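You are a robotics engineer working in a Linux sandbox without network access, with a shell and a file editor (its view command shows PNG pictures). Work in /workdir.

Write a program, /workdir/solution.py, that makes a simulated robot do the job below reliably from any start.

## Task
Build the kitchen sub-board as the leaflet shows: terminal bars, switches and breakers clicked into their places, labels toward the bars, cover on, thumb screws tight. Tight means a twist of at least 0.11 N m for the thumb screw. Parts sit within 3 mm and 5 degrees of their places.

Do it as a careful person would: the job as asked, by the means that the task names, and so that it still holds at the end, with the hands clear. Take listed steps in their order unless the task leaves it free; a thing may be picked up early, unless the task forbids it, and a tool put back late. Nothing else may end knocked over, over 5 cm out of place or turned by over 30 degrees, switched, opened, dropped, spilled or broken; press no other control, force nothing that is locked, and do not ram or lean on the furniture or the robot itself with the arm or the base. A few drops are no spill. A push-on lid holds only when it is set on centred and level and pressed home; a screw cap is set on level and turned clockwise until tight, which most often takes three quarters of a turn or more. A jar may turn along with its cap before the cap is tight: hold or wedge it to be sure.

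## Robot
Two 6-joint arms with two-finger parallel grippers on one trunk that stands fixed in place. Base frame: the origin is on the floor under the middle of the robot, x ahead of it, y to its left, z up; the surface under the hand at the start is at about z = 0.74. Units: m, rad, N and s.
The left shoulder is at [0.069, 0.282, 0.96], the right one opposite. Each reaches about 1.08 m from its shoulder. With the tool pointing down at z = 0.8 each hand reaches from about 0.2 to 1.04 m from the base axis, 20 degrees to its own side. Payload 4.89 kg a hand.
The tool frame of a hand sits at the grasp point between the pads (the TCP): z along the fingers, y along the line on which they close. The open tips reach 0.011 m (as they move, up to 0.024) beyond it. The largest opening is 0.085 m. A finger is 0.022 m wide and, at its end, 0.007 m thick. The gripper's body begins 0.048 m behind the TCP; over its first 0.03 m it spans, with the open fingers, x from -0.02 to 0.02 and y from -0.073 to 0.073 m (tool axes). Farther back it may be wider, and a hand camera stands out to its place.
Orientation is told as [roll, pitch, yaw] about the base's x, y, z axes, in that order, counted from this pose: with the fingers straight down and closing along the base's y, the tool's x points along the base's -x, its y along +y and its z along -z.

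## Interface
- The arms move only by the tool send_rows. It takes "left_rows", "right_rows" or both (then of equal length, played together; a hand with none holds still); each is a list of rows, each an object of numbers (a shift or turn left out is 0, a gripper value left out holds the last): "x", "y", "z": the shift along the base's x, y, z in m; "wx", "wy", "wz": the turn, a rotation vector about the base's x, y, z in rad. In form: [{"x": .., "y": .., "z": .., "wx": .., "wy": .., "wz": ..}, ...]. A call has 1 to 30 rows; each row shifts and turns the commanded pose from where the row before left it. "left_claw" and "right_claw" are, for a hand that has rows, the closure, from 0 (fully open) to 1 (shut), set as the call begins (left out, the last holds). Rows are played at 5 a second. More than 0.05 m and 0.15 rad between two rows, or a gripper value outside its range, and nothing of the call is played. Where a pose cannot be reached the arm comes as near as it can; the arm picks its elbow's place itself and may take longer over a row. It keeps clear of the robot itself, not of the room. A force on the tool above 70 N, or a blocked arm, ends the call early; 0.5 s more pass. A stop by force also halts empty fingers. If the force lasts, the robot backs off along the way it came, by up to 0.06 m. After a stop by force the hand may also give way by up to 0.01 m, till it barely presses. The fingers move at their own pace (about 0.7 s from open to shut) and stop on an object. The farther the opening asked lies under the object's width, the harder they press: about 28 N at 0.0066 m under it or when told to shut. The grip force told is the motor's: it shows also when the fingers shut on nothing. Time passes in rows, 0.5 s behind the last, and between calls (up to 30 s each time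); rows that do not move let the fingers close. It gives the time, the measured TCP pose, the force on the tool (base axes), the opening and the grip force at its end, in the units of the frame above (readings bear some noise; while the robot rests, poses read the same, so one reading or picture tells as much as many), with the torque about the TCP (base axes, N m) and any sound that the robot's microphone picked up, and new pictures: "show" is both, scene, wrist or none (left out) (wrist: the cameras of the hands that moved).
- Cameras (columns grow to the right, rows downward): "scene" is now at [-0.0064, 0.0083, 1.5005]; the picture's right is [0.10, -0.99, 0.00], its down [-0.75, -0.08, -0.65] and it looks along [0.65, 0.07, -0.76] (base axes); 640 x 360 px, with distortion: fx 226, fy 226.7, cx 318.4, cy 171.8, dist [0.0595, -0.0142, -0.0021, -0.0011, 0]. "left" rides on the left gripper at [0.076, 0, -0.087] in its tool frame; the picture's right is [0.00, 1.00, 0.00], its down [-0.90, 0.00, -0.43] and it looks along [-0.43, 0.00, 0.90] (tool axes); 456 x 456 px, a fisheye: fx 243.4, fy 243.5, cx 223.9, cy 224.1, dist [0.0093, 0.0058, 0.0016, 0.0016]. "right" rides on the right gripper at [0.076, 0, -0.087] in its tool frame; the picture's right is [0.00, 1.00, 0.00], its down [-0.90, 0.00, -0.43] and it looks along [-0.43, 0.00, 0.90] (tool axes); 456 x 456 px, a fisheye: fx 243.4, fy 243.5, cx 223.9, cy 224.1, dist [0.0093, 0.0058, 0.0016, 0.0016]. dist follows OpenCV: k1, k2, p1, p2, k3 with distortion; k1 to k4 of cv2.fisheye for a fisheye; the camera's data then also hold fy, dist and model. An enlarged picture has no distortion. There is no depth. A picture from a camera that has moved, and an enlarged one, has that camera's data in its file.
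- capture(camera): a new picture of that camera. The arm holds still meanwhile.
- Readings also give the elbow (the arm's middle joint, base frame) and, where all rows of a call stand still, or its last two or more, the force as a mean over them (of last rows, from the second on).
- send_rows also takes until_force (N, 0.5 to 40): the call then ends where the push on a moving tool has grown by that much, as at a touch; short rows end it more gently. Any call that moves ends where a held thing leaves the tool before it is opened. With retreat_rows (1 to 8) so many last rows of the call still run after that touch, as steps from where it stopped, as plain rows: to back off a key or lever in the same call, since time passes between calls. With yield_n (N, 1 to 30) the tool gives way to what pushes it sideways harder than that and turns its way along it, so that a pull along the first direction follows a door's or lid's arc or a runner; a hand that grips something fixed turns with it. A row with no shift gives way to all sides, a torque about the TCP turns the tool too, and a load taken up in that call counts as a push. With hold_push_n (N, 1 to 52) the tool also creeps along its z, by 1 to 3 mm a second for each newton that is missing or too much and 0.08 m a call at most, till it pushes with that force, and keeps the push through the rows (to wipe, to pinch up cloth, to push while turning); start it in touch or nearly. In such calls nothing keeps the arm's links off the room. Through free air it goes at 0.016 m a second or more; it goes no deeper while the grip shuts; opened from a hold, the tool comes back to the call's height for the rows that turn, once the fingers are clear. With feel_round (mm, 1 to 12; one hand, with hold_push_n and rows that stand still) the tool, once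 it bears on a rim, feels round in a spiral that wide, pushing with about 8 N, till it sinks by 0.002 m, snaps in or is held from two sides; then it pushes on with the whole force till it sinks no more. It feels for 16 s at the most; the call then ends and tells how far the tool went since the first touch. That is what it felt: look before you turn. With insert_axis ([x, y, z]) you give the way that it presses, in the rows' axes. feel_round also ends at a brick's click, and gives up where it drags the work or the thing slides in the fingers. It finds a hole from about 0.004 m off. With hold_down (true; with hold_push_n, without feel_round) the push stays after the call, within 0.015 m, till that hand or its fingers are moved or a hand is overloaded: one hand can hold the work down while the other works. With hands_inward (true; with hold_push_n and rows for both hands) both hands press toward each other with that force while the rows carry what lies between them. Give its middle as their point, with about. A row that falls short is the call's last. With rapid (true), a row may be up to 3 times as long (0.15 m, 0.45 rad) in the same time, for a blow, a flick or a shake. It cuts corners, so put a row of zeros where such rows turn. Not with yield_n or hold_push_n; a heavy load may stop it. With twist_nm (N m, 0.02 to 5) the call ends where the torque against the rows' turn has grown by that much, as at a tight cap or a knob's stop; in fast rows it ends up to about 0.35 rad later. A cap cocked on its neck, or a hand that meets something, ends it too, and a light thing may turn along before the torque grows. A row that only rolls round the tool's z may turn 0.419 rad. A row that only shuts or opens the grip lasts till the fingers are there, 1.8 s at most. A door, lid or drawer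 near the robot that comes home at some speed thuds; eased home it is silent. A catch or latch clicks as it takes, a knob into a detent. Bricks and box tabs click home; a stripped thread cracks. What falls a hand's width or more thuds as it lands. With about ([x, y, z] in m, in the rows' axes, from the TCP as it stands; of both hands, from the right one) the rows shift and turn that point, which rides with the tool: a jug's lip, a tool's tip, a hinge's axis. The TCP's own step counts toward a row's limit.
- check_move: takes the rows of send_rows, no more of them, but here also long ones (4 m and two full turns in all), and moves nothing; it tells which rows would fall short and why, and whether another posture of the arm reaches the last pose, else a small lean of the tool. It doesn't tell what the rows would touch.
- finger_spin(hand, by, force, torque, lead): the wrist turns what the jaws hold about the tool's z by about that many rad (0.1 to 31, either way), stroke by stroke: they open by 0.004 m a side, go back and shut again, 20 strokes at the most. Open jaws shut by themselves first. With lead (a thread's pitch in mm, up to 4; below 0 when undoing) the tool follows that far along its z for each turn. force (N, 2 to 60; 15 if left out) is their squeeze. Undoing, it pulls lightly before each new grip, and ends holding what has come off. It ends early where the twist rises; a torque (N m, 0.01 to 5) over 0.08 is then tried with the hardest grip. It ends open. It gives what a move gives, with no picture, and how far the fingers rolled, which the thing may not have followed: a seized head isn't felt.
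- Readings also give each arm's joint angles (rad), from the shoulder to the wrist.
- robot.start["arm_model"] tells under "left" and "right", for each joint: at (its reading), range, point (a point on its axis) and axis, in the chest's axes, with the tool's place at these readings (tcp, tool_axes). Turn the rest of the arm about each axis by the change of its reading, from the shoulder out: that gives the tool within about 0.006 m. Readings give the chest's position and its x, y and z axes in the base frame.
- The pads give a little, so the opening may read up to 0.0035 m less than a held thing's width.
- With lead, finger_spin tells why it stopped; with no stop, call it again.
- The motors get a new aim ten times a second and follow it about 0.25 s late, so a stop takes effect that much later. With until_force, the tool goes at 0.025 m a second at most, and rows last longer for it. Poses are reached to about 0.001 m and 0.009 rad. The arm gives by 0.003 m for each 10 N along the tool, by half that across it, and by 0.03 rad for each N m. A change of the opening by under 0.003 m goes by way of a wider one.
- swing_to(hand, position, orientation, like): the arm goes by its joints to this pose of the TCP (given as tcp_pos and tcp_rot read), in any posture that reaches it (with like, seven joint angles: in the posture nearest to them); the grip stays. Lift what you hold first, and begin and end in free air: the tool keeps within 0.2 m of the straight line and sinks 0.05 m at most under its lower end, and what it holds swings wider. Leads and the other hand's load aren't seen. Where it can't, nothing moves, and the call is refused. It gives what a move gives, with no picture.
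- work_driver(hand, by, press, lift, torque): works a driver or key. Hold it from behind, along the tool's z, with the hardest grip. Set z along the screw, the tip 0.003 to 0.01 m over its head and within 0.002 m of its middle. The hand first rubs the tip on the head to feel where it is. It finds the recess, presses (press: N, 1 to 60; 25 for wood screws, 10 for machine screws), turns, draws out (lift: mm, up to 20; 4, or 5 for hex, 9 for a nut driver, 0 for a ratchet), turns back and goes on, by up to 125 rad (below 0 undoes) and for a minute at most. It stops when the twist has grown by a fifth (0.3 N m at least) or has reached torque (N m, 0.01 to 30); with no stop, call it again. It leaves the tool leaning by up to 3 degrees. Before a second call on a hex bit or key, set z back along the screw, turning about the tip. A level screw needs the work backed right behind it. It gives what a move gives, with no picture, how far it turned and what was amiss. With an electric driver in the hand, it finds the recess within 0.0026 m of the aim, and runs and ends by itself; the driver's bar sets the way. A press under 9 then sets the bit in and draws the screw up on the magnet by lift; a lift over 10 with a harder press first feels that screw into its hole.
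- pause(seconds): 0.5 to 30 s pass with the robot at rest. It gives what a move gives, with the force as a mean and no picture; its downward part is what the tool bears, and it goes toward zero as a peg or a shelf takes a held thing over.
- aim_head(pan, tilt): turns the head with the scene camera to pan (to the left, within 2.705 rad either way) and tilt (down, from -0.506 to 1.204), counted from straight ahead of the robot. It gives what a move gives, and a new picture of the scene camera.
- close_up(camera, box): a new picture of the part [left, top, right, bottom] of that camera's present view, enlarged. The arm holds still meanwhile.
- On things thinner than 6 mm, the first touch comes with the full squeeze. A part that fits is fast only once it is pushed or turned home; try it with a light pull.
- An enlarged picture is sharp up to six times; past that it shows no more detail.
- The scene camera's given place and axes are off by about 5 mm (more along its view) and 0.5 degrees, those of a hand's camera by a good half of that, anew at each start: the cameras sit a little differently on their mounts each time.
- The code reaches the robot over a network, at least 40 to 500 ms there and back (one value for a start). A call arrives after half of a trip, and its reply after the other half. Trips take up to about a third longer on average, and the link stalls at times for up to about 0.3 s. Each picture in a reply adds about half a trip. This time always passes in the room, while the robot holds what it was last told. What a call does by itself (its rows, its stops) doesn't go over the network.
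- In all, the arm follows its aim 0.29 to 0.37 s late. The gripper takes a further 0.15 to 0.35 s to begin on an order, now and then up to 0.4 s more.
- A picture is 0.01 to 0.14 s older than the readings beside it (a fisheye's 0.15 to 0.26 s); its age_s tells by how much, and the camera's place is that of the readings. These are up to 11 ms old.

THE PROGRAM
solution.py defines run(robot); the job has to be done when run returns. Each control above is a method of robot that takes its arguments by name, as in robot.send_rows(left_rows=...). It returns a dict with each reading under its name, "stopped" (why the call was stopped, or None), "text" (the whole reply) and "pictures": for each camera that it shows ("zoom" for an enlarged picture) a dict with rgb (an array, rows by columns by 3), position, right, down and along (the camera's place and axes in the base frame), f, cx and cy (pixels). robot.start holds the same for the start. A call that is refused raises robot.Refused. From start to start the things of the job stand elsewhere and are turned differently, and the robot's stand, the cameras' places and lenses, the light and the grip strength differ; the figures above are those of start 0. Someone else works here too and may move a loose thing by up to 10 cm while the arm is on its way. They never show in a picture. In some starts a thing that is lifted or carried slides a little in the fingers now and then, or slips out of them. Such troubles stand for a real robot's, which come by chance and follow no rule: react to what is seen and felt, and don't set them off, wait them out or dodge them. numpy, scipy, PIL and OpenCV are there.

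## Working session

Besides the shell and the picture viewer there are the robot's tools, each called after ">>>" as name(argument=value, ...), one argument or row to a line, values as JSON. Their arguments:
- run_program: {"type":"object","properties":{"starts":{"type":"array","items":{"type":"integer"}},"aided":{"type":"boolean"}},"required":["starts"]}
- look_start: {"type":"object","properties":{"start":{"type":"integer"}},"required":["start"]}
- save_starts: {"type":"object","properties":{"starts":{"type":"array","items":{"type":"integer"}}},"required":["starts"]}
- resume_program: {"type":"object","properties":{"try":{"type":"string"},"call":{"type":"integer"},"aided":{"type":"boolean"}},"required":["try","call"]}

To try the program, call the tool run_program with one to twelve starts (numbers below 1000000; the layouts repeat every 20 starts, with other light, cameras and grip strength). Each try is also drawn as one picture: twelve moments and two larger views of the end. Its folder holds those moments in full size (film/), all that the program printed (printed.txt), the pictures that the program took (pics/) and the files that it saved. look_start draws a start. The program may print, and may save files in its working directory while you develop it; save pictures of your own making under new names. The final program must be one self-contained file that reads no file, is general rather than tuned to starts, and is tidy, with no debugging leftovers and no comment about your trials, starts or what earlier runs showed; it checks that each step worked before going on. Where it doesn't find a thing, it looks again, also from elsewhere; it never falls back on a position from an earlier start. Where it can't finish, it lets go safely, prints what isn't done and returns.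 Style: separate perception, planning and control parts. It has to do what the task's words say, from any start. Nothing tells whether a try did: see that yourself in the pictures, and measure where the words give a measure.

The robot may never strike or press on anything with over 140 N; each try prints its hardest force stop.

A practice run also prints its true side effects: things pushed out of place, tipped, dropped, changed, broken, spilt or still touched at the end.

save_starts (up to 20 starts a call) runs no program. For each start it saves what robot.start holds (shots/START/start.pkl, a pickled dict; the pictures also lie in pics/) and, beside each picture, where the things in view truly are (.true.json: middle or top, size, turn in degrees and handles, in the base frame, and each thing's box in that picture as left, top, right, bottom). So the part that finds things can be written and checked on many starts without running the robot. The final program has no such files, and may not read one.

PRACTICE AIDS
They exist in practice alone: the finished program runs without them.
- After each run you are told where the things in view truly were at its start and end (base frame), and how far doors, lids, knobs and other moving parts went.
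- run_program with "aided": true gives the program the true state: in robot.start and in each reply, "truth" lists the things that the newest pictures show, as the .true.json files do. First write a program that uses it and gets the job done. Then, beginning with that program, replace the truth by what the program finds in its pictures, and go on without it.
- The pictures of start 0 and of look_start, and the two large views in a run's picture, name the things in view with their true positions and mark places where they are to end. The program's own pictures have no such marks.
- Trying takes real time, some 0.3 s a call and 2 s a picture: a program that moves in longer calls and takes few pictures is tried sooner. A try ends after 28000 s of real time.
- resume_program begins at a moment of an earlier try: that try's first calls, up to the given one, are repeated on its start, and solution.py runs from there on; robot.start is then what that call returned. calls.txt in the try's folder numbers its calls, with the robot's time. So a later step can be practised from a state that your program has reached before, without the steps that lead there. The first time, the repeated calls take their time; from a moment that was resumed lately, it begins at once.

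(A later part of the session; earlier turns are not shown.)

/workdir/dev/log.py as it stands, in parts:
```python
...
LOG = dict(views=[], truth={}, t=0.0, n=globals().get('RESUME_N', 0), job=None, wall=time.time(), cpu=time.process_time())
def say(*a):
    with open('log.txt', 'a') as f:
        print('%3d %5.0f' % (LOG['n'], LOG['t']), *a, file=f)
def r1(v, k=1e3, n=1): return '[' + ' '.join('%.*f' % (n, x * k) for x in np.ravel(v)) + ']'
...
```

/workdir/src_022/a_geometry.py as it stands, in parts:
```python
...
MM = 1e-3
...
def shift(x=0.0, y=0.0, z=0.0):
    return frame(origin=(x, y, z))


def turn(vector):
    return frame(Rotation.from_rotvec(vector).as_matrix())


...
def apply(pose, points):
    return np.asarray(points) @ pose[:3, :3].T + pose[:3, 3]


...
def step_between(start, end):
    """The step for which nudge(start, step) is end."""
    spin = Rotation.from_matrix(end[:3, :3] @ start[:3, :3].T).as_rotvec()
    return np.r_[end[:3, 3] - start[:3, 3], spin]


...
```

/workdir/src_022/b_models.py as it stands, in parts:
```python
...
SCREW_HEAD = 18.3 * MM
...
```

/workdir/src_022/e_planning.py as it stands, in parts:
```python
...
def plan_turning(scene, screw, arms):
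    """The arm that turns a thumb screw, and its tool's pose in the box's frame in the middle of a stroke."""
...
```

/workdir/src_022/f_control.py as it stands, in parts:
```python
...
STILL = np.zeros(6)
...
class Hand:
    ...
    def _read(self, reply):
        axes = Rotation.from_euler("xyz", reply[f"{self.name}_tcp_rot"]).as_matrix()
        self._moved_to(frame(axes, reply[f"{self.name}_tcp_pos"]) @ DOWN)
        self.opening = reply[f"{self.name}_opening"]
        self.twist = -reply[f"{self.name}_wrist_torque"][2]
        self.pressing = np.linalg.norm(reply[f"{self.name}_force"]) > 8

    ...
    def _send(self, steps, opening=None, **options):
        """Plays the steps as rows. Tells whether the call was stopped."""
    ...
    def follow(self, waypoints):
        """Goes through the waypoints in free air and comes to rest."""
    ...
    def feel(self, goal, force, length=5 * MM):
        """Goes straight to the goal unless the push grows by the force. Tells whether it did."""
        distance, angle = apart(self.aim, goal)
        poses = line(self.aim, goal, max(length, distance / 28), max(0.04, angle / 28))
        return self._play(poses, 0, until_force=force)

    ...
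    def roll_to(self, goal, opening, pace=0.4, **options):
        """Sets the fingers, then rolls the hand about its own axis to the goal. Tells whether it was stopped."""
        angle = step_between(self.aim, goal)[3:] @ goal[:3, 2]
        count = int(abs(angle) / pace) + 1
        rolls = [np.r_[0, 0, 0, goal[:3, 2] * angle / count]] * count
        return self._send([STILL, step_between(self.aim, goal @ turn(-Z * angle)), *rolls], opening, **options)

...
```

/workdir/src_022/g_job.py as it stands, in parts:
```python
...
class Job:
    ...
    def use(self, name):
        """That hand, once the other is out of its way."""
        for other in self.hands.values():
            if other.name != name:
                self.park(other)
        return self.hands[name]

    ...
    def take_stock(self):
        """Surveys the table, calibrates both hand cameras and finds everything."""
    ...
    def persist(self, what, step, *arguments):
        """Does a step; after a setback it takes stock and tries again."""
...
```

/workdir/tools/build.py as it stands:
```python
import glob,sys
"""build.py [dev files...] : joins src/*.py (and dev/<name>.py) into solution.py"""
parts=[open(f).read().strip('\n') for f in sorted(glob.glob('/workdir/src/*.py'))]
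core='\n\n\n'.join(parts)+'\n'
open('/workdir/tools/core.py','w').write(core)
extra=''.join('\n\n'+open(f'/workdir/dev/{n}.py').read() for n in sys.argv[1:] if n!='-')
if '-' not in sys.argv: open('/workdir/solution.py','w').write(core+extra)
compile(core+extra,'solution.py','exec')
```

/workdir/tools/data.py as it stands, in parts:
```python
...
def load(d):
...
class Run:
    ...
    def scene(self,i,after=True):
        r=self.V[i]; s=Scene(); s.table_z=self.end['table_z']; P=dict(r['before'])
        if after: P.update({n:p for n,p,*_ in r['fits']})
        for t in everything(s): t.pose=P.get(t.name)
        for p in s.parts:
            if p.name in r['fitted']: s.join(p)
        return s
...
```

View /workdir/runs/022_start527/film.png

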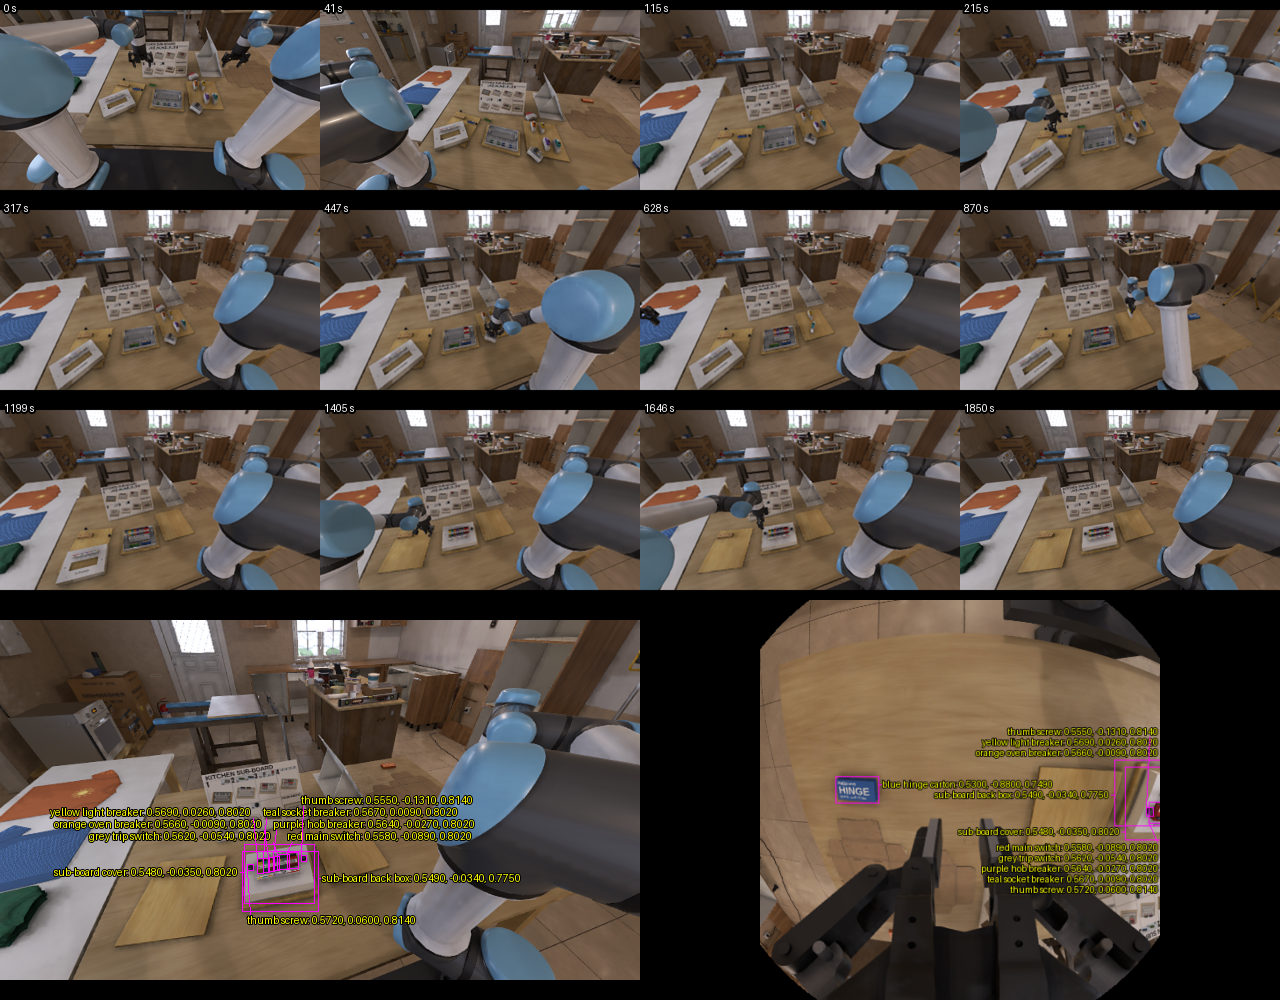

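```bash
cd /workdir; for s in 533 526; do echo "--- $s"; awk '/== tightening the first/{p=1} p' runs/022_start$s/log.txt | grep -v "claw': 0.7" | grep -v "  see " | cut -c1-170 | sed "s/'left_claw'/c/; s/'right_claw'/c/; s/'twist_nm'/tw/"; done
```

```text
--- 533
351   872 == tightening the first thumb screw
351   872   TIGHTEN
357   883     l 1 {'until_force': 4} [650.5 80.0 859.7] F [0 0 -0] Tz 0.05 w23.5 g0  
358   885     l 5 {'until_force': 4} [650.3 79.9 838.8] F [-0 -0 0] Tz -0.01 w23.5 g0  
360   890     l 10 {tw: 0.17, c: 1.0} [650.2 78.8 839.0] F [-0 -2 1] Tz 0.03 w19.0 g27  
362   896     l 10 {tw: 0.17, c: 1.0} [650.3 78.6 838.9] F [2 -5 -0] Tz 0.04 w18.6 g27  
364   902     l 10 {tw: 0.17, c: 1.0} [650.1 79.2 838.8] F [2 -4 -0] Tz 0.02 w18.7 g27  
366   908     l 10 {tw: 0.17, c: 1.0} [649.5 79.4 839.3] F [-1 -5 0] Tz 0.01 w18.3 g27  
368   914     l 10 {tw: 0.17, c: 1.0} [650.1 79.3 839.0] F [-2 -6 3] Tz 0.06 w18.4 g27  
370   920     l 10 {tw: 0.17, c: 1.0} [650.3 79.2 839.0] F [2 -8 -0] Tz 0.01 w18.5 g27  
372   927     l 10 {tw: 0.17, c: 1.0} [649.9 79.6 839.0] F [-2 -4 3] Tz 0.03 w18.9 g27  
374   933     l 10 {tw: 0.17, c: 1.0} [650.3 79.2 838.9] F [2 -5 2] Tz 0.05 w18.9 g27  
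376   940     l 10 {tw: 0.17, c: 1.0} [649.9 79.7 838.7] F [-1 -5 -0] Tz 0.04 w18.5 g27  
378   946     l 10 {tw: 0.17, c: 1.0} [650.2 79.3 839.2] F [3 -5 2] Tz 0.05 w19.1 g27  
380   952     l 10 {tw: 0.17, c: 1.0} [650.0 79.4 839.1] F [-1 -5 1] Tz 0.02 w18.7 g27  
382   958     l 10 {tw: 0.17, c: 1.0} [650.1 79.8 838.2] F [-0 -4 -0] Tz 0.00 w18.7 g27  
384   964     l 10 {tw: 0.17, c: 1.0} [650.0 79.4 839.3] F [1 -5 2] Tz 0.06 w18.4 g26  
386   970     l 10 {tw: 0.17, c: 1.0} [650.1 79.7 839.2] F [2 -6 2] Tz 0.04 w18.4 g27  
388   977     l 10 {tw: 0.17, c: 1.0} [649.8 79.7 838.3] F [1 -4 -0] Tz 0.03 w19.1 g26  
390   982     l 10 {tw: 0.17, c: 1.0} [650.1 79.8 838.9] F [-0 -3 0] Tz 0.05 w18.7 g27  
392   988     l 10 {tw: 0.17, c: 1.0} [649.9 79.8 839.1] F [-1 -4 0] Tz 0.02 w18.8 g27  
394   994     l 10 {tw: 0.17, c: 1.0} [649.7 79.9 838.7] F [-1 -4 -1] Tz 0.04 w18.9 g27  
396   999     l 10 {tw: 0.17, c: 1.0} [649.8 79.6 839.0] F [-2 -4 0] Tz 0.05 w18.5 g27  
398  1005     l 10 {tw: 0.17, c: 1.0} [649.9 79.8 839.0] F [0 -4 -0] Tz 0.02 w19.0 g26  
400  1011     l 10 {tw: 0.17, c: 1.0} [649.6 79.9 839.2] F [-2 -3 -1] Tz 0.02 w18.3 g27  
402  1016     l 10 {tw: 0.17, c: 1.0} [649.8 79.9 839.0] F [-1 -3 -1] Tz 0.01 w18.8 g27  
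404  1022     l 10 {tw: 0.17, c: 1.0} [650.0 79.7 838.9] F [-2 -4 0] Tz 0.03 w18.7 g27  
406  1028     l 10 {tw: 0.17, c: 1.0} [649.9 79.7 838.8] F [-1 -2 0] Tz 0.02 w18.6 g27  
408  1033     l 10 {tw: 0.17, c: 1.0} [649.6 80.0 838.5] F [-2 -4 0] Tz 0.07 w18.7 g27  
410  1038     l 10 {tw: 0.17, c: 1.0} [650.2 81.2 838.4] F [1 0 0] Tz -0.17 w18.5 g27 6: the torque grew by the amount asked;  
412  1042     l 11 {tw: 0.17, c: 1.0} [649.4 80.7 839.6] F [0 1 0] Tz -0.17 w18.4 g27 5: the torque grew by the amount asked;  
414  1046     l 11 {tw: 0.17, c: 1.0} [650.4 80.8 838.4] F [1 0 0] Tz -0.17 w18.6 g26 5: the torque grew by the amount asked;  
416  1049 == tightening the second thumb screw
416  1049   TIGHTEN
421  1057     l 2 {'until_force': 4} [458.4 84.9 859.9] F [-0 0 -1] Tz 0.00 w23.4 g0  
422  1059     l 4 {'until_force': 4} [458.6 84.8 840.5] F [-0 -0 -1] Tz 0.03 w23.4 g0  
424  1064     l 10 {tw: 0.17, c: 1.0} [458.0 83.1 840.0] F [-1 -3 0] Tz 0.04 w19.1 g27  
426  1070     l 10 {tw: 0.17, c: 1.0} [458.2 83.1 839.5] F [-2 -6 -0] Tz 0.02 w19.0 g27  
428  1076     l 10 {tw: 0.17, c: 1.0} [458.3 82.9 839.9] F [-3 -7 -0] Tz 0.03 w19.0 g27  
430  1082     l 10 {tw: 0.17, c: 1.0} [458.8 82.6 839.8] F [0 -8 -1] Tz 0.02 w18.7 g27  
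432  1088     l 10 {tw: 0.17, c: 1.0} [458.6 83.0 839.3] F [1 -7 0] Tz 0.03 w18.7 g27  
434  1094     l 10 {tw: 0.17, c: 1.0} [458.2 83.6 840.1] F [-2 -8 0] Tz 0.01 w18.8 g27  
436  1100     l 10 {tw: 0.17, c: 1.0} [458.4 83.2 839.6] F [1 -7 -0] Tz 0.03 w18.5 g27  
438  1106     l 10 {tw: 0.17, c: 1.0} [458.2 83.4 839.7] F [-2 -7 0] Tz 0.03 w18.2 g26  
440  1112     l 10 {tw: 0.17, c: 1.0} [458.2 83.6 840.5] F [-2 -7 0] Tz 0.00 w18.5 g27  
442  1118     l 10 {tw: 0.17, c: 1.0} [458.2 83.6 840.0] F [-2 -6 -1] Tz 0.04 w18.8 g27  
444  1124     l 10 {tw: 0.17, c: 1.0} [458.2 83.7 839.9] F [-1 -6 0] Tz 0.05 w18.9 g27  
446  1130     l 10 {tw: 0.17, c: 1.0} [458.3 83.4 839.3] F [-0 -7 0] Tz 0.03 w18.7 g27  
448  1136     l 10 {tw: 0.17, c: 1.0} [458.4 83.7 840.2] F [1 -8 1] Tz 0.01 w18.8 g27  
450  1142     l 10 {tw: 0.17, c: 1.0} [457.9 83.9 839.7] F [-2 -4 -0] Tz 0.02 w19.0 g27  
452  1149     l 10 {tw: 0.17, c: 1.0} [458.0 84.0 839.9] F [-1 -4 -1] Tz -0.01 w18.9 g27  
454  1155     l 10 {tw: 0.17, c: 1.0} [458.1 84.0 839.6] F [-1 -4 0] Tz 0.02 w18.6 g27  
456  1161     l 10 {tw: 0.17, c: 1.0} [458.1 84.0 839.6] F [-2 -4 -0] Tz 0.01 w18.2 g26  
458  1167     l 10 {tw: 0.17, c: 1.0} [458.4 83.9 840.2] F [-2 -4 -0] Tz 0.03 w18.2 g26  
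460  1173     l 10 {tw: 0.17, c: 1.0} [457.9 84.1 839.9] F [-1 -4 -0] Tz 0.02 w18.9 g27  
462  1180     l 10 {tw: 0.17, c: 1.0} [458.2 84.0 840.5] F [-1 -3 -0] Tz 0.02 w19.0 g27  
464  1186     l 10 {tw: 0.17, c: 1.0} [458.1 84.1 839.9] F [-2 -3 0] Tz 0.02 w18.6 g27  
466  1192     l 10 {tw: 0.17, c: 1.0} [458.5 83.7 839.5] F [-2 -3 -0] Tz 0.01 w18.9 g27  
468  1198     l 10 {tw: 0.17, c: 1.0} [458.1 84.1 840.3] F [-1 -3 3] Tz 0.02 w18.7 g26  
470  1204     l 10 {tw: 0.17, c: 1.0} [458.3 84.1 839.8] F [-1 -4 -1] Tz 0.05 w18.5 g27  
472  1210     l 10 {tw: 0.17, c: 1.0} [458.0 84.6 839.6] F [-4 -2 0] Tz 0.08 w18.7 g27  
474  1215     l 10 {tw: 0.17, c: 1.0} [458.3 85.8 840.0] F [0 1 0] Tz -0.20 w18.4 g26 5: the torque grew by the amount asked;  
476  1219     l 11 {tw: 0.17, c: 1.0} [458.1 85.2 840.3] F [0 1 0] Tz -0.18 w18.9 g26 5: the torque grew by the amount asked;  
478  1225     l 11 {tw: 0.17, c: 1.0} [458.1 85.0 839.8] F [-0 -0 -0] Tz -0.19 w18.4 g27 10: the torque grew by the amount asked; 
482  1232     l 6 {'until_force': 4} [458.4 84.7 840.3] F [0 -0 -0] Tz 0.01 w23.4 g0  
482  1232 == probe -1
484  1241     l 29 {tw: 0.06, c: 1.0} [458.7 85.7 840.5] F [0 1 2] Tz 0.06 w18.4 g27 29: the torque grew by the amount asked; 
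485  1243   probe 0.06 True angle 0.804 twist 0.010
487  1253     l 29 {tw: 0.09, c: 1.0} [458.6 85.5 840.2] F [-3 5 3] Tz -0.03 w18.8 g27  
488  1254   probe 0.09 False angle 0.797 twist -0.010
492  1264     l 7 {'until_force': 4} [650.5 80.9 840.0] F [-0 -0 -0] Tz 0.01 w23.4 g0  
492  1264 == probe 1
494  1270     l 29 {tw: 0.17, c: 1.0} [650.1 81.1 839.9] F [0 0 -0] Tz -0.12 w18.1 g27 12: the torque grew by the amount asked; 
495  1271   probe 0.17 True angle -0.266 twist 0.010
497  1279     l 29 {tw: 0.2, c: 1.0} [650.2 81.2 839.9] F [1 -0 0] Tz -0.07 w18.4 g27 13: the torque grew by the amount asked; 
498  1280   probe 0.2 True angle -0.298 twist 0.020
500  1289     l 29 {tw: 0.25, c: 1.0} [650.2 81.0 840.1] F [0 0 -0] Tz -0.11 w18.4 g27 17: the torque grew by the amount asked; 
501  1291   probe 0.25 True angle -0.396 twist -0.040
503  1302     l 29 {tw: 0.3, c: 1.0} [650.6 80.4 840.0] F [0 -2 -1] Tz 0.10 w18.7 g27  
504  1304   probe 0.3 False angle -0.790 twist 0.020
508  1314 cpu 305 wall 2655
--- 526
386   970 == tightening the first thumb screw
386   970   TIGHTEN
392   982     l 2 {'until_force': 4} [525.7 165.7 859.1] F [-0 0 0] Tz 0.01 w23.5 g0  
393   984     l 4 {'until_force': 4} [525.0 167.1 838.9] F [1 0 -1] Tz 0.00 w23.5 g0  
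395   989     l 10 {tw: 0.17, c: 1.0} [522.9 165.1 839.0] F [-5 -2 0] Tz 0.05 w18.8 g25  
397   995     l 10 {tw: 0.17, c: 1.0} [522.8 164.7 839.5] F [-7 -4 1] Tz 0.04 w18.8 g25  
399  1002     l 10 {tw: 0.17, c: 1.0} [523.0 165.1 838.9] F [1 -2 -0] Tz 0.00 w18.3 g25 10: the torque grew by the amount asked; 
401  1007     l 11 {tw: 0.17, c: 1.0} [524.0 164.6 839.4] F [-1 -3 -0] Tz 0.03 w18.9 g25  
403  1013     l 10 {tw: 0.17, c: 1.0} [523.5 165.6 839.0] F [-6 2 2] Tz 0.05 w18.8 g24  
405  1019     l 10 {tw: 0.17, c: 1.0} [523.2 165.5 839.4] F [-6 -4 0] Tz 0.03 w18.8 g25  
407  1026     l 10 {tw: 0.17, c: 1.0} [522.9 164.6 839.2] F [-8 -7 1] Tz 0.07 w19.0 g25  
409  1032     l 10 {tw: 0.17, c: 1.0} [523.5 165.5 839.0] F [-7 -4 3] Tz 0.04 w18.4 g24  
411  1038     l 10 {tw: 0.17, c: 1.0} [523.6 165.9 839.0] F [-6 -1 1] Tz 0.04 w18.2 g25  
413  1045     l 10 {tw: 0.17, c: 1.0} [523.2 165.6 839.2] F [-7 -1 1] Tz 0.01 w18.7 g24  
415  1051     l 10 {tw: 0.17, c: 1.0} [523.1 165.4 839.1] F [-4 -4 1] Tz 0.03 w19.0 g24  
417  1057     l 10 {tw: 0.17, c: 1.0} [524.9 165.3 838.3] F [-0 -1 1] Tz -0.09 w19.0 g25 7: the torque grew by the amount asked;  
419  1063     l 11 {tw: 0.17, c: 1.0} [524.4 165.6 839.0] F [-4 -2 0] Tz 0.06 w18.6 g25  
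421  1069     l 10 {tw: 0.17, c: 1.0} [523.7 165.7 839.1] F [-7 -0 5] Tz 0.07 w18.9 g25  
423  1075     l 10 {tw: 0.17, c: 1.0} [523.6 166.1 838.9] F [-3 0 0] Tz 0.01 w18.8 g25  
425  1081     l 10 {tw: 0.17, c: 1.0} [523.4 165.5 838.8] F [-4 -3 1] Tz 0.03 w18.7 g25  
427  1087     l 10 {tw: 0.17, c: 1.0} [523.6 166.0 840.0] F [-3 -2 2] Tz 0.05 w18.2 g25  
429  1093     l 10 {tw: 0.17, c: 1.0} [523.3 165.0 839.3] F [-7 -7 3] Tz 0.04 w18.6 g24  
431  1099     l 10 {tw: 0.17, c: 1.0} [524.1 166.0 839.1] F [-3 1 1] Tz 0.03 w18.7 g25  
433  1106     l 10 {tw: 0.17, c: 1.0} [523.9 165.8 839.3] F [-5 -2 3] Tz -0.01 w18.8 g25  
435  1112     l 10 {tw: 0.17, c: 1.0} [523.9 165.9 839.7] F [-8 0 5] Tz 0.02 w18.8 g25  
437  1118     l 10 {tw: 0.17, c: 1.0} [524.1 166.0 839.2] F [-4 3 3] Tz 0.03 w18.6 g24  
439  1124     l 10 {tw: 0.17, c: 1.0} [523.7 165.7 839.2] F [-7 0 2] Tz 0.03 w18.9 g24  
441  1130     l 10 {tw: 0.17, c: 1.0} [523.9 165.7 838.8] F [-4 -2 -1] Tz 0.03 w18.6 g25  
443  1137     l 10 {tw: 0.17, c: 1.0} [524.2 165.9 839.4] F [-4 2 1] Tz 0.04 w18.4 g24  
445  1143     l 10 {tw: 0.17, c: 1.0} [523.9 165.6 838.5] F [-6 2 1] Tz 0.01 w18.5 g24  
447  1149     l 10 {tw: 0.17, c: 1.0} [523.7 165.2 840.0] F [-8 -5 4] Tz 0.03 w18.5 g24  
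449  1155     l 10 {tw: 0.17, c: 1.0} [524.8 165.7 839.2] F [-0 1 0] Tz -0.13 w18.7 g24 8: the torque grew by the amount asked;  
451  1160     l 11 {tw: 0.17, c: 1.0} [525.2 165.3 839.5] F [0 -1 0] Tz -0.20 w18.1 g24 7: the torque grew by the amount asked;  
453  1165     l 11 {tw: 0.17, c: 1.0} [525.1 165.3 839.4] F [0 0 1] Tz -0.14 w18.7 g24 7: the torque grew by the amount asked;  
455  1168 == tightening the second thumb screw
455  1168   TIGHTEN
462  1187     r 2 {'until_force': 4} [556.3 -21.1 859.0] F [-0 0 -1] Tz 0.01 w23.5 g0  
463  1188     r 4 {'until_force': 4} [555.9 -20.0 838.0] F [-0 1 2] Tz -0.01 w23.5 g0  
465  1194     r 10 {tw: 0.17, c: 1.0} [557.3 -20.1 838.3] F [1 -1 0] Tz -0.09 w18.7 g25 9: the torque grew by the amount asked;  
467  1199     r 11 {tw: 0.17, c: 1.0} [557.5 -20.2 838.9] F [-1 -3 1] Tz 0.03 w18.3 g25  
469  1205     r 10 {tw: 0.17, c: 1.0} [558.0 -21.6 839.4] F [-1 -3 1] Tz 0.02 w18.2 g25  
471  1211     r 10 {tw: 0.17, c: 1.0} [558.4 -20.7 838.8] F [5 1 0] Tz 0.02 w19.0 g24  
473  1216     r 10 {tw: 0.17, c: 1.0} [557.9 -21.5 838.7] F [2 -4 -0] Tz 0.01 w19.0 g25  
475  1224     r 10 {tw: 0.17, c: 1.0} [558.0 -20.6 838.1] F [1 -1 -1] Tz -0.10 w19.0 g25 10: the torque grew by the amount asked; 
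477  1230     r 11 {tw: 0.17, c: 1.0} [557.5 -20.8 838.7] F [-0 -0 -0] Tz 0.02 w18.3 g25  
479  1236     r 10 {tw: 0.17, c: 1.0} [558.2 -20.9 840.7] F [4 2 -1] Tz 0.03 w18.7 g25  
481  1243     r 10 {tw: 0.17, c: 1.0} [558.3 -20.9 838.6] F [1 -0 2] Tz 0.01 w18.5 g25  
483  1249     r 10 {tw: 0.17, c: 1.0} [558.9 -20.2 838.2] F [3 -2 -0] Tz 0.05 w18.7 g25  
485  1255     r 10 {tw: 0.17, c: 1.0} [558.1 -20.6 838.3] F [6 -2 -0] Tz 0.01 w18.9 g25  
487  1261     r 10 {tw: 0.17, c: 1.0} [558.3 -20.7 839.6] F [3 -1 3] Tz -0.01 w19.0 g25  
489  1268     r 10 {tw: 0.17, c: 1.0} [558.2 -21.0 838.8] F [4 -1 0] Tz 0.00 w18.3 g25  
491  1274     r 10 {tw: 0.17, c: 1.0} [558.7 -20.2 838.8] F [4 2 1] Tz 0.06 w18.7 g25  
493  1279     r 10 {tw: 0.17, c: 1.0} [558.2 -20.6 839.6] F [4 -3 1] Tz 0.03 w18.9 g24  
495  1285     r 10 {tw: 0.17, c: 1.0} [558.3 -20.8 838.7] F [3 -1 0] Tz 0.02 w19.0 g25  
497  1290     r 10 {tw: 0.17, c: 1.0} [558.1 -20.5 839.4] F [5 3 -0] Tz 0.05 w18.7 g25  
499  1298     r 10 {tw: 0.17, c: 1.0} [558.1 -20.6 838.2] F [4 -0 0] Tz 0.07 w18.8 g24  
501  1303     r 10 {tw: 0.17, c: 1.0} [558.2 -20.4 838.7] F [2 2 0] Tz 0.05 w18.7 g25  
503  1309     r 10 {tw: 0.17, c: 1.0} [558.0 -20.5 839.4] F [5 1 1] Tz 0.03 w19.2 g24  
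505  1314     r 10 {tw: 0.17, c: 1.0} [556.5 -21.5 839.8] F [-1 -1 0] Tz -0.03 w18.7 g24 5: the torque grew by the amount asked;  
507  1320     r 11 {tw: 0.17, c: 1.0} [557.2 -21.3 839.4] F [0 -0 -0] Tz 0.06 w18.7 g25  
509  1326     r 10 {tw: 0.17, c: 1.0} [557.4 -21.6 838.6] F [3 -4 -0] Tz 0.00 w18.5 g25  
511  1332     r 10 {tw: 0.17, c: 1.0} [557.4 -21.5 838.6] F [-1 -4 0] Tz 0.03 w18.6 g26  
513  1339     r 10 {tw: 0.17, c: 1.0} [557.5 -21.1 838.8] F [2 -4 -0] Tz 0.02 w18.8 g24  
515  1346     r 10 {tw: 0.17, c: 1.0} [558.0 -20.4 838.8] F [4 -0 -2] Tz 0.04 w18.9 g25  
517  1353     r 10 {tw: 0.17, c: 1.0} [557.7 -21.3 840.0] F [2 -5 -0] Tz 0.00 w18.7 g25  
519  1359     r 10 {tw: 0.17, c: 1.0} [557.9 -20.8 839.7] F [3 -1 0] Tz 0.01 w18.5 g26  
521  1365     r 10 {tw: 0.17, c: 1.0} [557.8 -20.7 839.0] F [2 -4 1] Tz 0.15 w18.3 g25  
523  1370     r 10 {tw: 0.17, c: 1.0} [556.3 -21.0 839.5] F [-1 0 1] Tz -0.22 w18.3 g25 5: the torque grew by the amount asked;  
525  1376     r 11 {tw: 0.17, c: 1.0} [557.2 -21.3 839.0] F [0 0 1] Tz -0.14 w18.2 g25 7: the torque grew by the amount asked;  
527  1381     r 11 {tw: 0.17, c: 1.0} [556.9 -21.0 838.3] F [-1 0 -0] Tz -0.13 w18.1 g25 6: the torque grew by the amount asked;  
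531  1389     r 6 {'until_force': 4} [557.6 -21.3 838.5] F [-1 0 0] Tz 0.01 w23.3 g0  
531  1389 == probe -1
533  1392     r 29 {tw: 0.06, c: 1.0} [557.2 -20.8 839.4] F [0 -0 1] Tz 0.11 w18.6 g25 4: the torque grew by the amount asked;  
534  1394   probe 0.06 True angle 0.008 twist 0.060
536  1398     r 29 {tw: 0.09, c: 1.0} [557.6 -19.8 839.6] F [-1 -1 0] Tz 0.17 w18.4 g25 4: the torque grew by the amount asked;  
537  1399   probe 0.09 True angle 0.005 twist -0.060
539  1403     r 29 {tw: 0.12, c: 1.0} [557.1 -20.8 838.7] F [1 -1 -0] Tz 0.19 w18.7 g25 4: the torque grew by the amount asked;  
540  1405   probe 0.12 True angle -0.002 twist 0.080
542  1409     r 29 {tw: 0.15, c: 1.0} [556.9 -21.0 839.5] F [0 -0 0] Tz 0.18 w18.3 g25 5: the torque grew by the amount asked;  
543  1410   probe 0.15 True angle 0.008 twist -0.030
545  1414     r 29 {tw: 0.18, c: 1.0} [557.0 -20.0 838.7] F [-1 -0 0] Tz 0.19 w18.5 g25 5: the torque grew by the amount asked;  
546  1416   probe 0.18 True angle 0.012 twist -0.020
548  1425     r 29 {tw: 0.22, c: 1.0} [556.3 -21.1 839.0] F [-5 -3 0] Tz -0.01 w18.7 g24  
549  1427   probe 0.22 False angle 0.789 twist 0.030
554  1444     l 7 {'until_force': 4} [524.0 167.9 839.9] F [1 -0 0] Tz -0.03 w23.1 g0  
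554  1444 == probe 1
556  1448     l 29 {tw: 0.17, c: 1.0} [523.9 168.4 840.2] F [2 1 0] Tz -0.13 w18.7 g25 5: the torque grew by the amount asked;  
557  1450   probe 0.17 True angle -0.036 twist 0.030
559  1454     l 29 {tw: 0.2, c: 1.0} [524.2 168.5 839.1] F [1 -1 -0] Tz -0.14 w19.0 g25 5: the torque grew by the amount asked;  
560  1456   probe 0.2 True angle -0.040 twist 0.080
562  1460     l 29 {tw: 0.25, c: 1.0} [524.1 168.6 839.3] F [1 1 1] Tz -0.12 w18.4 g25 6: the torque grew by the amount asked;  
563  1462   probe 0.25 True angle -0.070 twist 0.020
565  1474     l 29 {tw: 0.3, c: 1.0} [524.5 168.8 839.0] F [3 1 0] Tz 0.15 w19.0 g25  
566  1476   probe 0.3 False angle -0.792 twist -0.060
570  1488 cpu 329 wall 2946
```

```bash
cd /workdir; cat src/b_models.py; python - <<'E'
import pickle
L=pickle.load(open('runs/022_start533/log.pkl','rb'))
print(L['truth'].get('thumb screw'))
E
```

```text
# ======================================================================================
# Models of the things and of the hand (millimetres, z up from a thing's underside)
# ======================================================================================

RAIL_Y, BARS_Y, POST_X = -14, 55, 96
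FLOOR_Z, POST_Z = 24, 70.7
COVER_Z, COVER_TOP = 35, 38
SCREW_HEAD = 18.3 * MM


@dataclass(eq=False)
class Thing:
    """Something on the table. Its pose is None while it is not known."""
    name: str
    shape: Shape
    colour: str                 # by which it is looked for
    ups: tuple = (Z,)           # own directions that point up in its usual resting poses
    symmetry: int = 1           # turns about z in which it looks the same
    margin: float = 0.0         # room to be kept around it
    pose: np.ndarray = None

    @property
    def spins(self):
        """The turns after which it looks the same."""
        return [turn(Z * 2 * np.pi * k / self.symmetry) for k in range(self.symmetry)]

    @property
    def is_round(self):
        return self.symmetry > 2

    @property
    def middle(self):
        return apply(self.pose, self.shape.middle)


@dataclass(eq=False)
class Part(Thing):
    """A thing that is to be fitted to the back box."""
    seat: np.ndarray = None     # its place in the box's frame
    lead_in: tuple = (0, 0, 0)  # from the seat to where the last push begins
    push: float = 0.0           # the force that takes it home
    mouth: float = 0.0          # for one that sits loosely: the height over its seat under which it is guided
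    lean: float = 0.55          # how far the hand may lean while fitting it
    pinches: tuple = ()         # (axis, block, cost): blocks that the pads may pinch along an axis
    rests: tuple = (Z,)         # own directions that may point up when it is set down, best first
    clicked: bool = False


def mirrored(blocks, axis):
    """The blocks and their mirror images across the plane x = 0 or y = 0."""
    signs = [-1 if k // 2 == axis else 1 for k in range(6)]
    return [*blocks, *((*np.multiply(b[:6], signs), b[6]) for b in blocks)]


def walls(x, y, thickness, z0, z1, colour):
    """Four walls, standing inside the rectangle with these half sides."""
    return (mirrored([(x - thickness, x, -y, y, z0, z1, colour)], 0)
            + mirrored([(thickness - x, x - thickness, y - thickness, y, z0, z1, colour)], 1))


def back_box():
    blocks = [(-130, 130, -95, 95, 0, 18, "board"), (-110, 110, -80, 80, 18, FLOOR_Z, "grey"),
              (-84, 84, RAIL_Y - 17.6, RAIL_Y + 17.6, FLOOR_Z, 29.8, "steel"),
              *walls(112, 82, 2.6, 18, 41, "grey")]
    for x, side in itertools.product(range(-72, 73, 18), (-1, 1)):
        blocks.append((x - 1.6, x + 1.6, RAIL_Y + 20 * side, RAIL_Y + 40 * side, FLOOR_Z, 30, "grey"))
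    for x, colour in ((-42, "blue"), (42, "green")):
        for end in (-1, 1):
            blocks.append((x + 30.6 * end, x + 33.5 * end, BARS_Y - 10.5, BARS_Y + 10.5, FLOOR_Z, 30.6, colour))
            blocks += [(x + 14 * end, x + 30.6 * end, BARS_Y + 7.6 * side, BARS_Y + 10.5 * side, FLOOR_Z, 30.6, colour)
                       for side in (-1, 1)]
    rods = [(x, RAIL_Y, radius, bottom, POST_Z + lift, colour) for x in (-POST_X, POST_X)
            for radius, bottom, lift, colour in ((7, FLOOR_Z, 0, "grey"), (4.4, 70, 0.05, "brass"),
                                                 (2.45, 70, 0.1, "dark"))]
    return Thing("back box", Shape(blocks, rods, spacing=3), "grey")


def switch(name, colour, x, half):
    """A main switch or trip switch (two ways wide) or a breaker (one way wide)."""
    poles = (-9, 9) if half > 9 else (0,)
    body = (-half, half, -40.8, 40.8, 6.8, 43.5, "white")
    nose = (-half, half, -22.3, 22.3, 43.5, 67.5, colour)
    label = half - (1.8 if half > 9 else 0.6)
    blocks = [body, nose, (2.3 - half, half - 2.3, -13.8, -7, 67.5, 75.2, "dark"),
              (-label, label, 6.1, 21.4, 67, 67.6, "label"),
              *mirrored([(pole - 6.3, pole + 6.3, 18.3, 39.6, 0, 6.8, "white") for pole in poles], 1)]
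    if colour == "slate":
        blocks.append((4, 13, -2, 4, 67.5, 70.7, "yellow"))
    rods = [(pole, y, 3.6, 43, 43.6, "steel") for pole in poles for y in (-32, 32)]
    return Part(name, Shape(blocks, rods), colour, ups=(Z, X, -X), seat=shift(x * MM, RAIL_Y * MM, FLOOR_Z * MM),
                lead_in=(2.5 * MM, 0, 10 * MM), push=22,
                pinches=((1, nose, 0), (0, (*body[:5], nose[5]), 1)), rests=(Z, X, -X))


def terminal_bar(colour, x):
    body = (-29.8, 29.8, -6.9, 6.9, 0, 19, colour)
    shape = Shape([body, (-27, 27, -4, 4, 19, 25.1, "brass")],
                  [(8.62 * (k - 2.5), 0, 2.8, 25.1, 25.7, "steel") for k in range(6)], spacing=1.5)
    return Part(f"{colour} terminal bar", shape, colour, ups=(Z, Y), symmetry=2,
                seat=shift(x * MM, BARS_Y * MM, FLOOR_Z * MM), lead_in=(0, 0, 11 * MM), push=12,
                pinches=((1, body, 0), (0, body, 0.6)), rests=(Z, Y, -Y))


def cover():
    strip = (-71.8, 71.8, 30.4, 43.7, COVER_TOP, 55, "label")
    plate = (COVER_TOP - 2, COVER_TOP, "white")
    blocks = [strip, (-72.7, 72.7, -86, -37.4, *plate), (-72.7, 72.7, 9.2, 86, *plate),
              *mirrored([(72.7, 116, -86, 86, *plate)], 0), *walls(116, 86, 2.8, 0, plate[0], "white")]
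    rods = [(x, RAIL_Y, 3.0, plate[0], COVER_TOP + 0.1, "dark") for x in (-POST_X, POST_X)]
    return Part("cover", Shape(blocks, rods, spacing=3), "white", seat=shift(z=COVER_Z * MM),
                lead_in=(0, 0, 27 * MM), push=2.5, mouth=18 * MM, lean=0.3, pinches=((1, strip, 0),))


def thumb_screw(name, x):
    rods = [(0, 0, 2.5, 0, 14, "steel"), (0, 0, 8, 14, 28, "dark"), (0, 0, 9.2, 15.5, 26.8, "dark")]
    return Part(name, Shape(rods=rods, spacing=1.0), "dark", ups=(Z, X, -Z), symmetry=12,
                seat=shift(x * MM, RAIL_Y * MM, (POST_Z - 6) * MM), lead_in=(0, 0, 13 * MM), push=2.5, mouth=7 * MM,
                lean=1.0, pinches=((1, (-6, 6, -9.2, 9.2, 15, 27), 0),), rests=(X, -X))


def parts_board(name):
    return Thing(name, Shape([(-125, 125, -150, 150, 0, 9, "board")], spacing=5), "board", symmetry=2, margin=1 * MM)


def screw_block():
    """The wooden block on one of the parts boards, in that board's frame."""
    return Thing("block", Shape([(-112, -6, 73, 104, 9, 27, "block")]), "block", margin=1 * MM)


def leaflet_stand(name, front):
    """A leaning sheet on a base plate, with two gussets behind it."""
    half, foot, slope, top, gusset = 210, 96.5, 0.51, 265, 180

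    def on_sheet(x, z):
        return x, slope * z - foot, z

    panels = [([on_sheet(-half, 0), on_sheet(half, 0), on_sheet(half, top), on_sheet(-half, top)], front, "paper"),
              ([(-half, -foot, 1), (half, -foot, 1), (half, foot, 1), (-half, foot, 1)], "paper", "paper"),
              *(([on_sheet(x, 0), (x, foot - 4, 0), on_sheet(x, gusset)], "paper", "paper") for x in (-126, 126))]
    blocks = [(-half, half, -foot, foot, 0, 3, "paper")]
    for z0, z1 in itertools.pairwise(np.linspace(0, top, 19)):
        blocks.append((-half, half, slope * z0 - foot, slope * z1 - foot, z0, z1, "paper"))
    for z0, z1 in itertools.pairwise(np.linspace(0, gusset, 9)):
        back = np.interp(z0, (0, gusset), (foot, slope * gusset - foot))
        blocks += mirrored([(125, 127, slope * z1 - foot, back, z0, z1, "paper")], 0)
    return Thing(name, Card(panels, blocks, spacing=8), "paper", margin=4 * MM)


def leaflet_parts():
    """The parts in the order of the leaflet's steps."""
    return [terminal_bar("blue", -42), terminal_bar("green", 42),
            switch("main switch", "red", -54, 17.4), switch("trip switch", "slate", -18, 17.4),
            switch("hob breaker", "purple", 9, 8.4), switch("oven breaker", "orange", 27, 8.4),
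            switch("socket breaker", "teal", 45, 8.4), switch("light breaker", "yellow", 63, 8.4),
            cover(), thumb_screw("first thumb screw", -POST_X), thumb_screw("second thumb screw", POST_X)]


WIDEST = 0.085
PAD_WIDTH, PAD_LENGTH = 0.022, 0.0375


def fingertip(opening):
    """How far the fingertips reach beyond the TCP."""
    return float(np.interp(opening, (0.02, 0.045, 0.06, WIDEST), (0.024, 0.022, 0.019, 0.011)))


@lru_cache(maxsize=None)
def _hand_shape(opening_mm):
    pad, tip = opening_mm / 2, fingertip(opening_mm * MM) / MM
    finger = [(-11, 11, pad, pad + 7, tip - 37.5, tip, "finger"),
              (-8, 8, pad + 7, pad + 13.5, tip - 40, tip - 5.5, "finger"),
              (-14, 14, pad, pad + 31, tip - 58, tip - 38, "link"),
              (-19.5, 19.5, min(pad, 20), max(pad + 31, 68), -92, tip - 58, "link")]
    body = [(-20, 20, -40, 40, -100, -46, "body"), (-38, 38, -38, 38, -190, -94, "body"),
            (-55, -29, -17, 17, -135, -77, "body"), (63, 100, -17, 17, -114, -76, "body"),
            (38, 75, -12, 12, -128, -98, "body")]
    return Shape(mirrored(finger, 1) + body)


def hand_shape(opening):
    """The gripper with its camera, in the tool's frame."""
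    return _hand_shape(round(opening / MM * 2) / 2)
[{'name': 'thumb screw', 'centre': [0.457, 0.085, 0.814], 'size': [0.019, 0.019, 0.028], 'yaw': -40.0, 'tilt': 0, 'foot_top_z': [0.8, 0.828]}, {'name': 'thumb screw', 'centre': [0.649, 0.081, 0.814], 'size': [0.019, 0.019, 0.028], 'yaw': 134.0, 'tilt': 0, 'foot_top_z': [0.8, 0.827]}]
```

```bash
cd /workdir; cat > dev/torq.py <<'E'
def _yaw(hand, screw):
    o = hand.robot.capture(camera=hand.name)
    m = apply(LOG['job'].scene.box.pose @ screw.seat, (0, 0, 0))
    ts = LOG['truth'].get('thumb screw') or []
    t = min(ts, key=lambda t: np.hypot(*(m[:2] - t['centre'][:2]))) if ts else None
    b = (LOG['truth'].get('sub-board back box') or [dict(yaw=None)])[0]
    return '%s box %s' % ((t['yaw'], t['foot_top_z']) if t and np.hypot(*(m[:2] - t['centre'][:2])) < 0.02 else None, b['yaw'])
def _tq(hand, n=3):
    v = []
    for _ in range(n):
        o = hand.robot._r.send_rows(**{hand.name + '_rows': [{'x': 0.0}] * 3}); v.append(o[hand.name + '_wrist_torque'][2])
    return r1(v, 1, 2) + ' F' + r1(o[hand.name + '_force'], 1, 1) + ' w%.1f' % (o[hand.name + '_opening'] * 1e3)
def _probe(self, screw):
    arm, tool = plan_turning(self.scene, screw, [h.arm for h in self.hands.values()]); hand = self.use(arm.name); grip = self.scene.box.pose @ tool
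    say('P top', _yaw(hand, screw)); hand.feel(grip, 4); say('P start', _yaw(hand, screw), _tq(hand))
    ang = lambda: 'hand %.1f' % np.degrees(step_between(grip, hand.pose)[5])
    op = SCREW_HEAD + 5 * MM
    for a in (-0.6, -0.4, -0.2, 0, 0.2):
        hand.roll_to(grip @ turn(Z * a), op); hand._send([STILL] * 2, 0.0); say('P close at', ang(), _yaw(hand, screw), _tq(hand, 2))
        hand._send([STILL] * 2, op)
    say('P opened', _yaw(hand, screw))
    hand.roll_to(grip, op); hand._send([STILL] * 2, 0.0)
    for d in [0.03] * 5 + [-0.03] * 8 + [-0.06] * 6 + [0.06] * 4 + [0.03] * 8 + [0.06] * 6:
        o = hand.robot._r.send_rows(**{hand.name + '_rows': [dict(wz=-d), dict(x=0.0), dict(x=0.0), dict(x=0.0)]}); hand._read(o)
        say('P step %.2f' % d, ang(), _yaw(hand, screw), 'Tz %.2f' % o[hand.name + '_wrist_torque'][2], _tq(hand, 2), o.get('heard') or '')
    hand.aim = hand.pose; hand.roll_to(grip, op); say('P end', _yaw(hand, screw)); hand.follow([shift(z=0.03) @ hand.aim])
def _build(self):
    self.take_stock()
    for part in self.scene.parts[-3:-1]:
        self.persist(f"fitting the {part.name}", self.fit, part, [])
    screw = self.scene.parts[-2]
    self.persist("tightening", self.tighten, screw); _probe(self, screw)
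Job.build = _build
Job.undone = lambda self: []
E
python tools/build.py log torq
```

```text
(no output)
```

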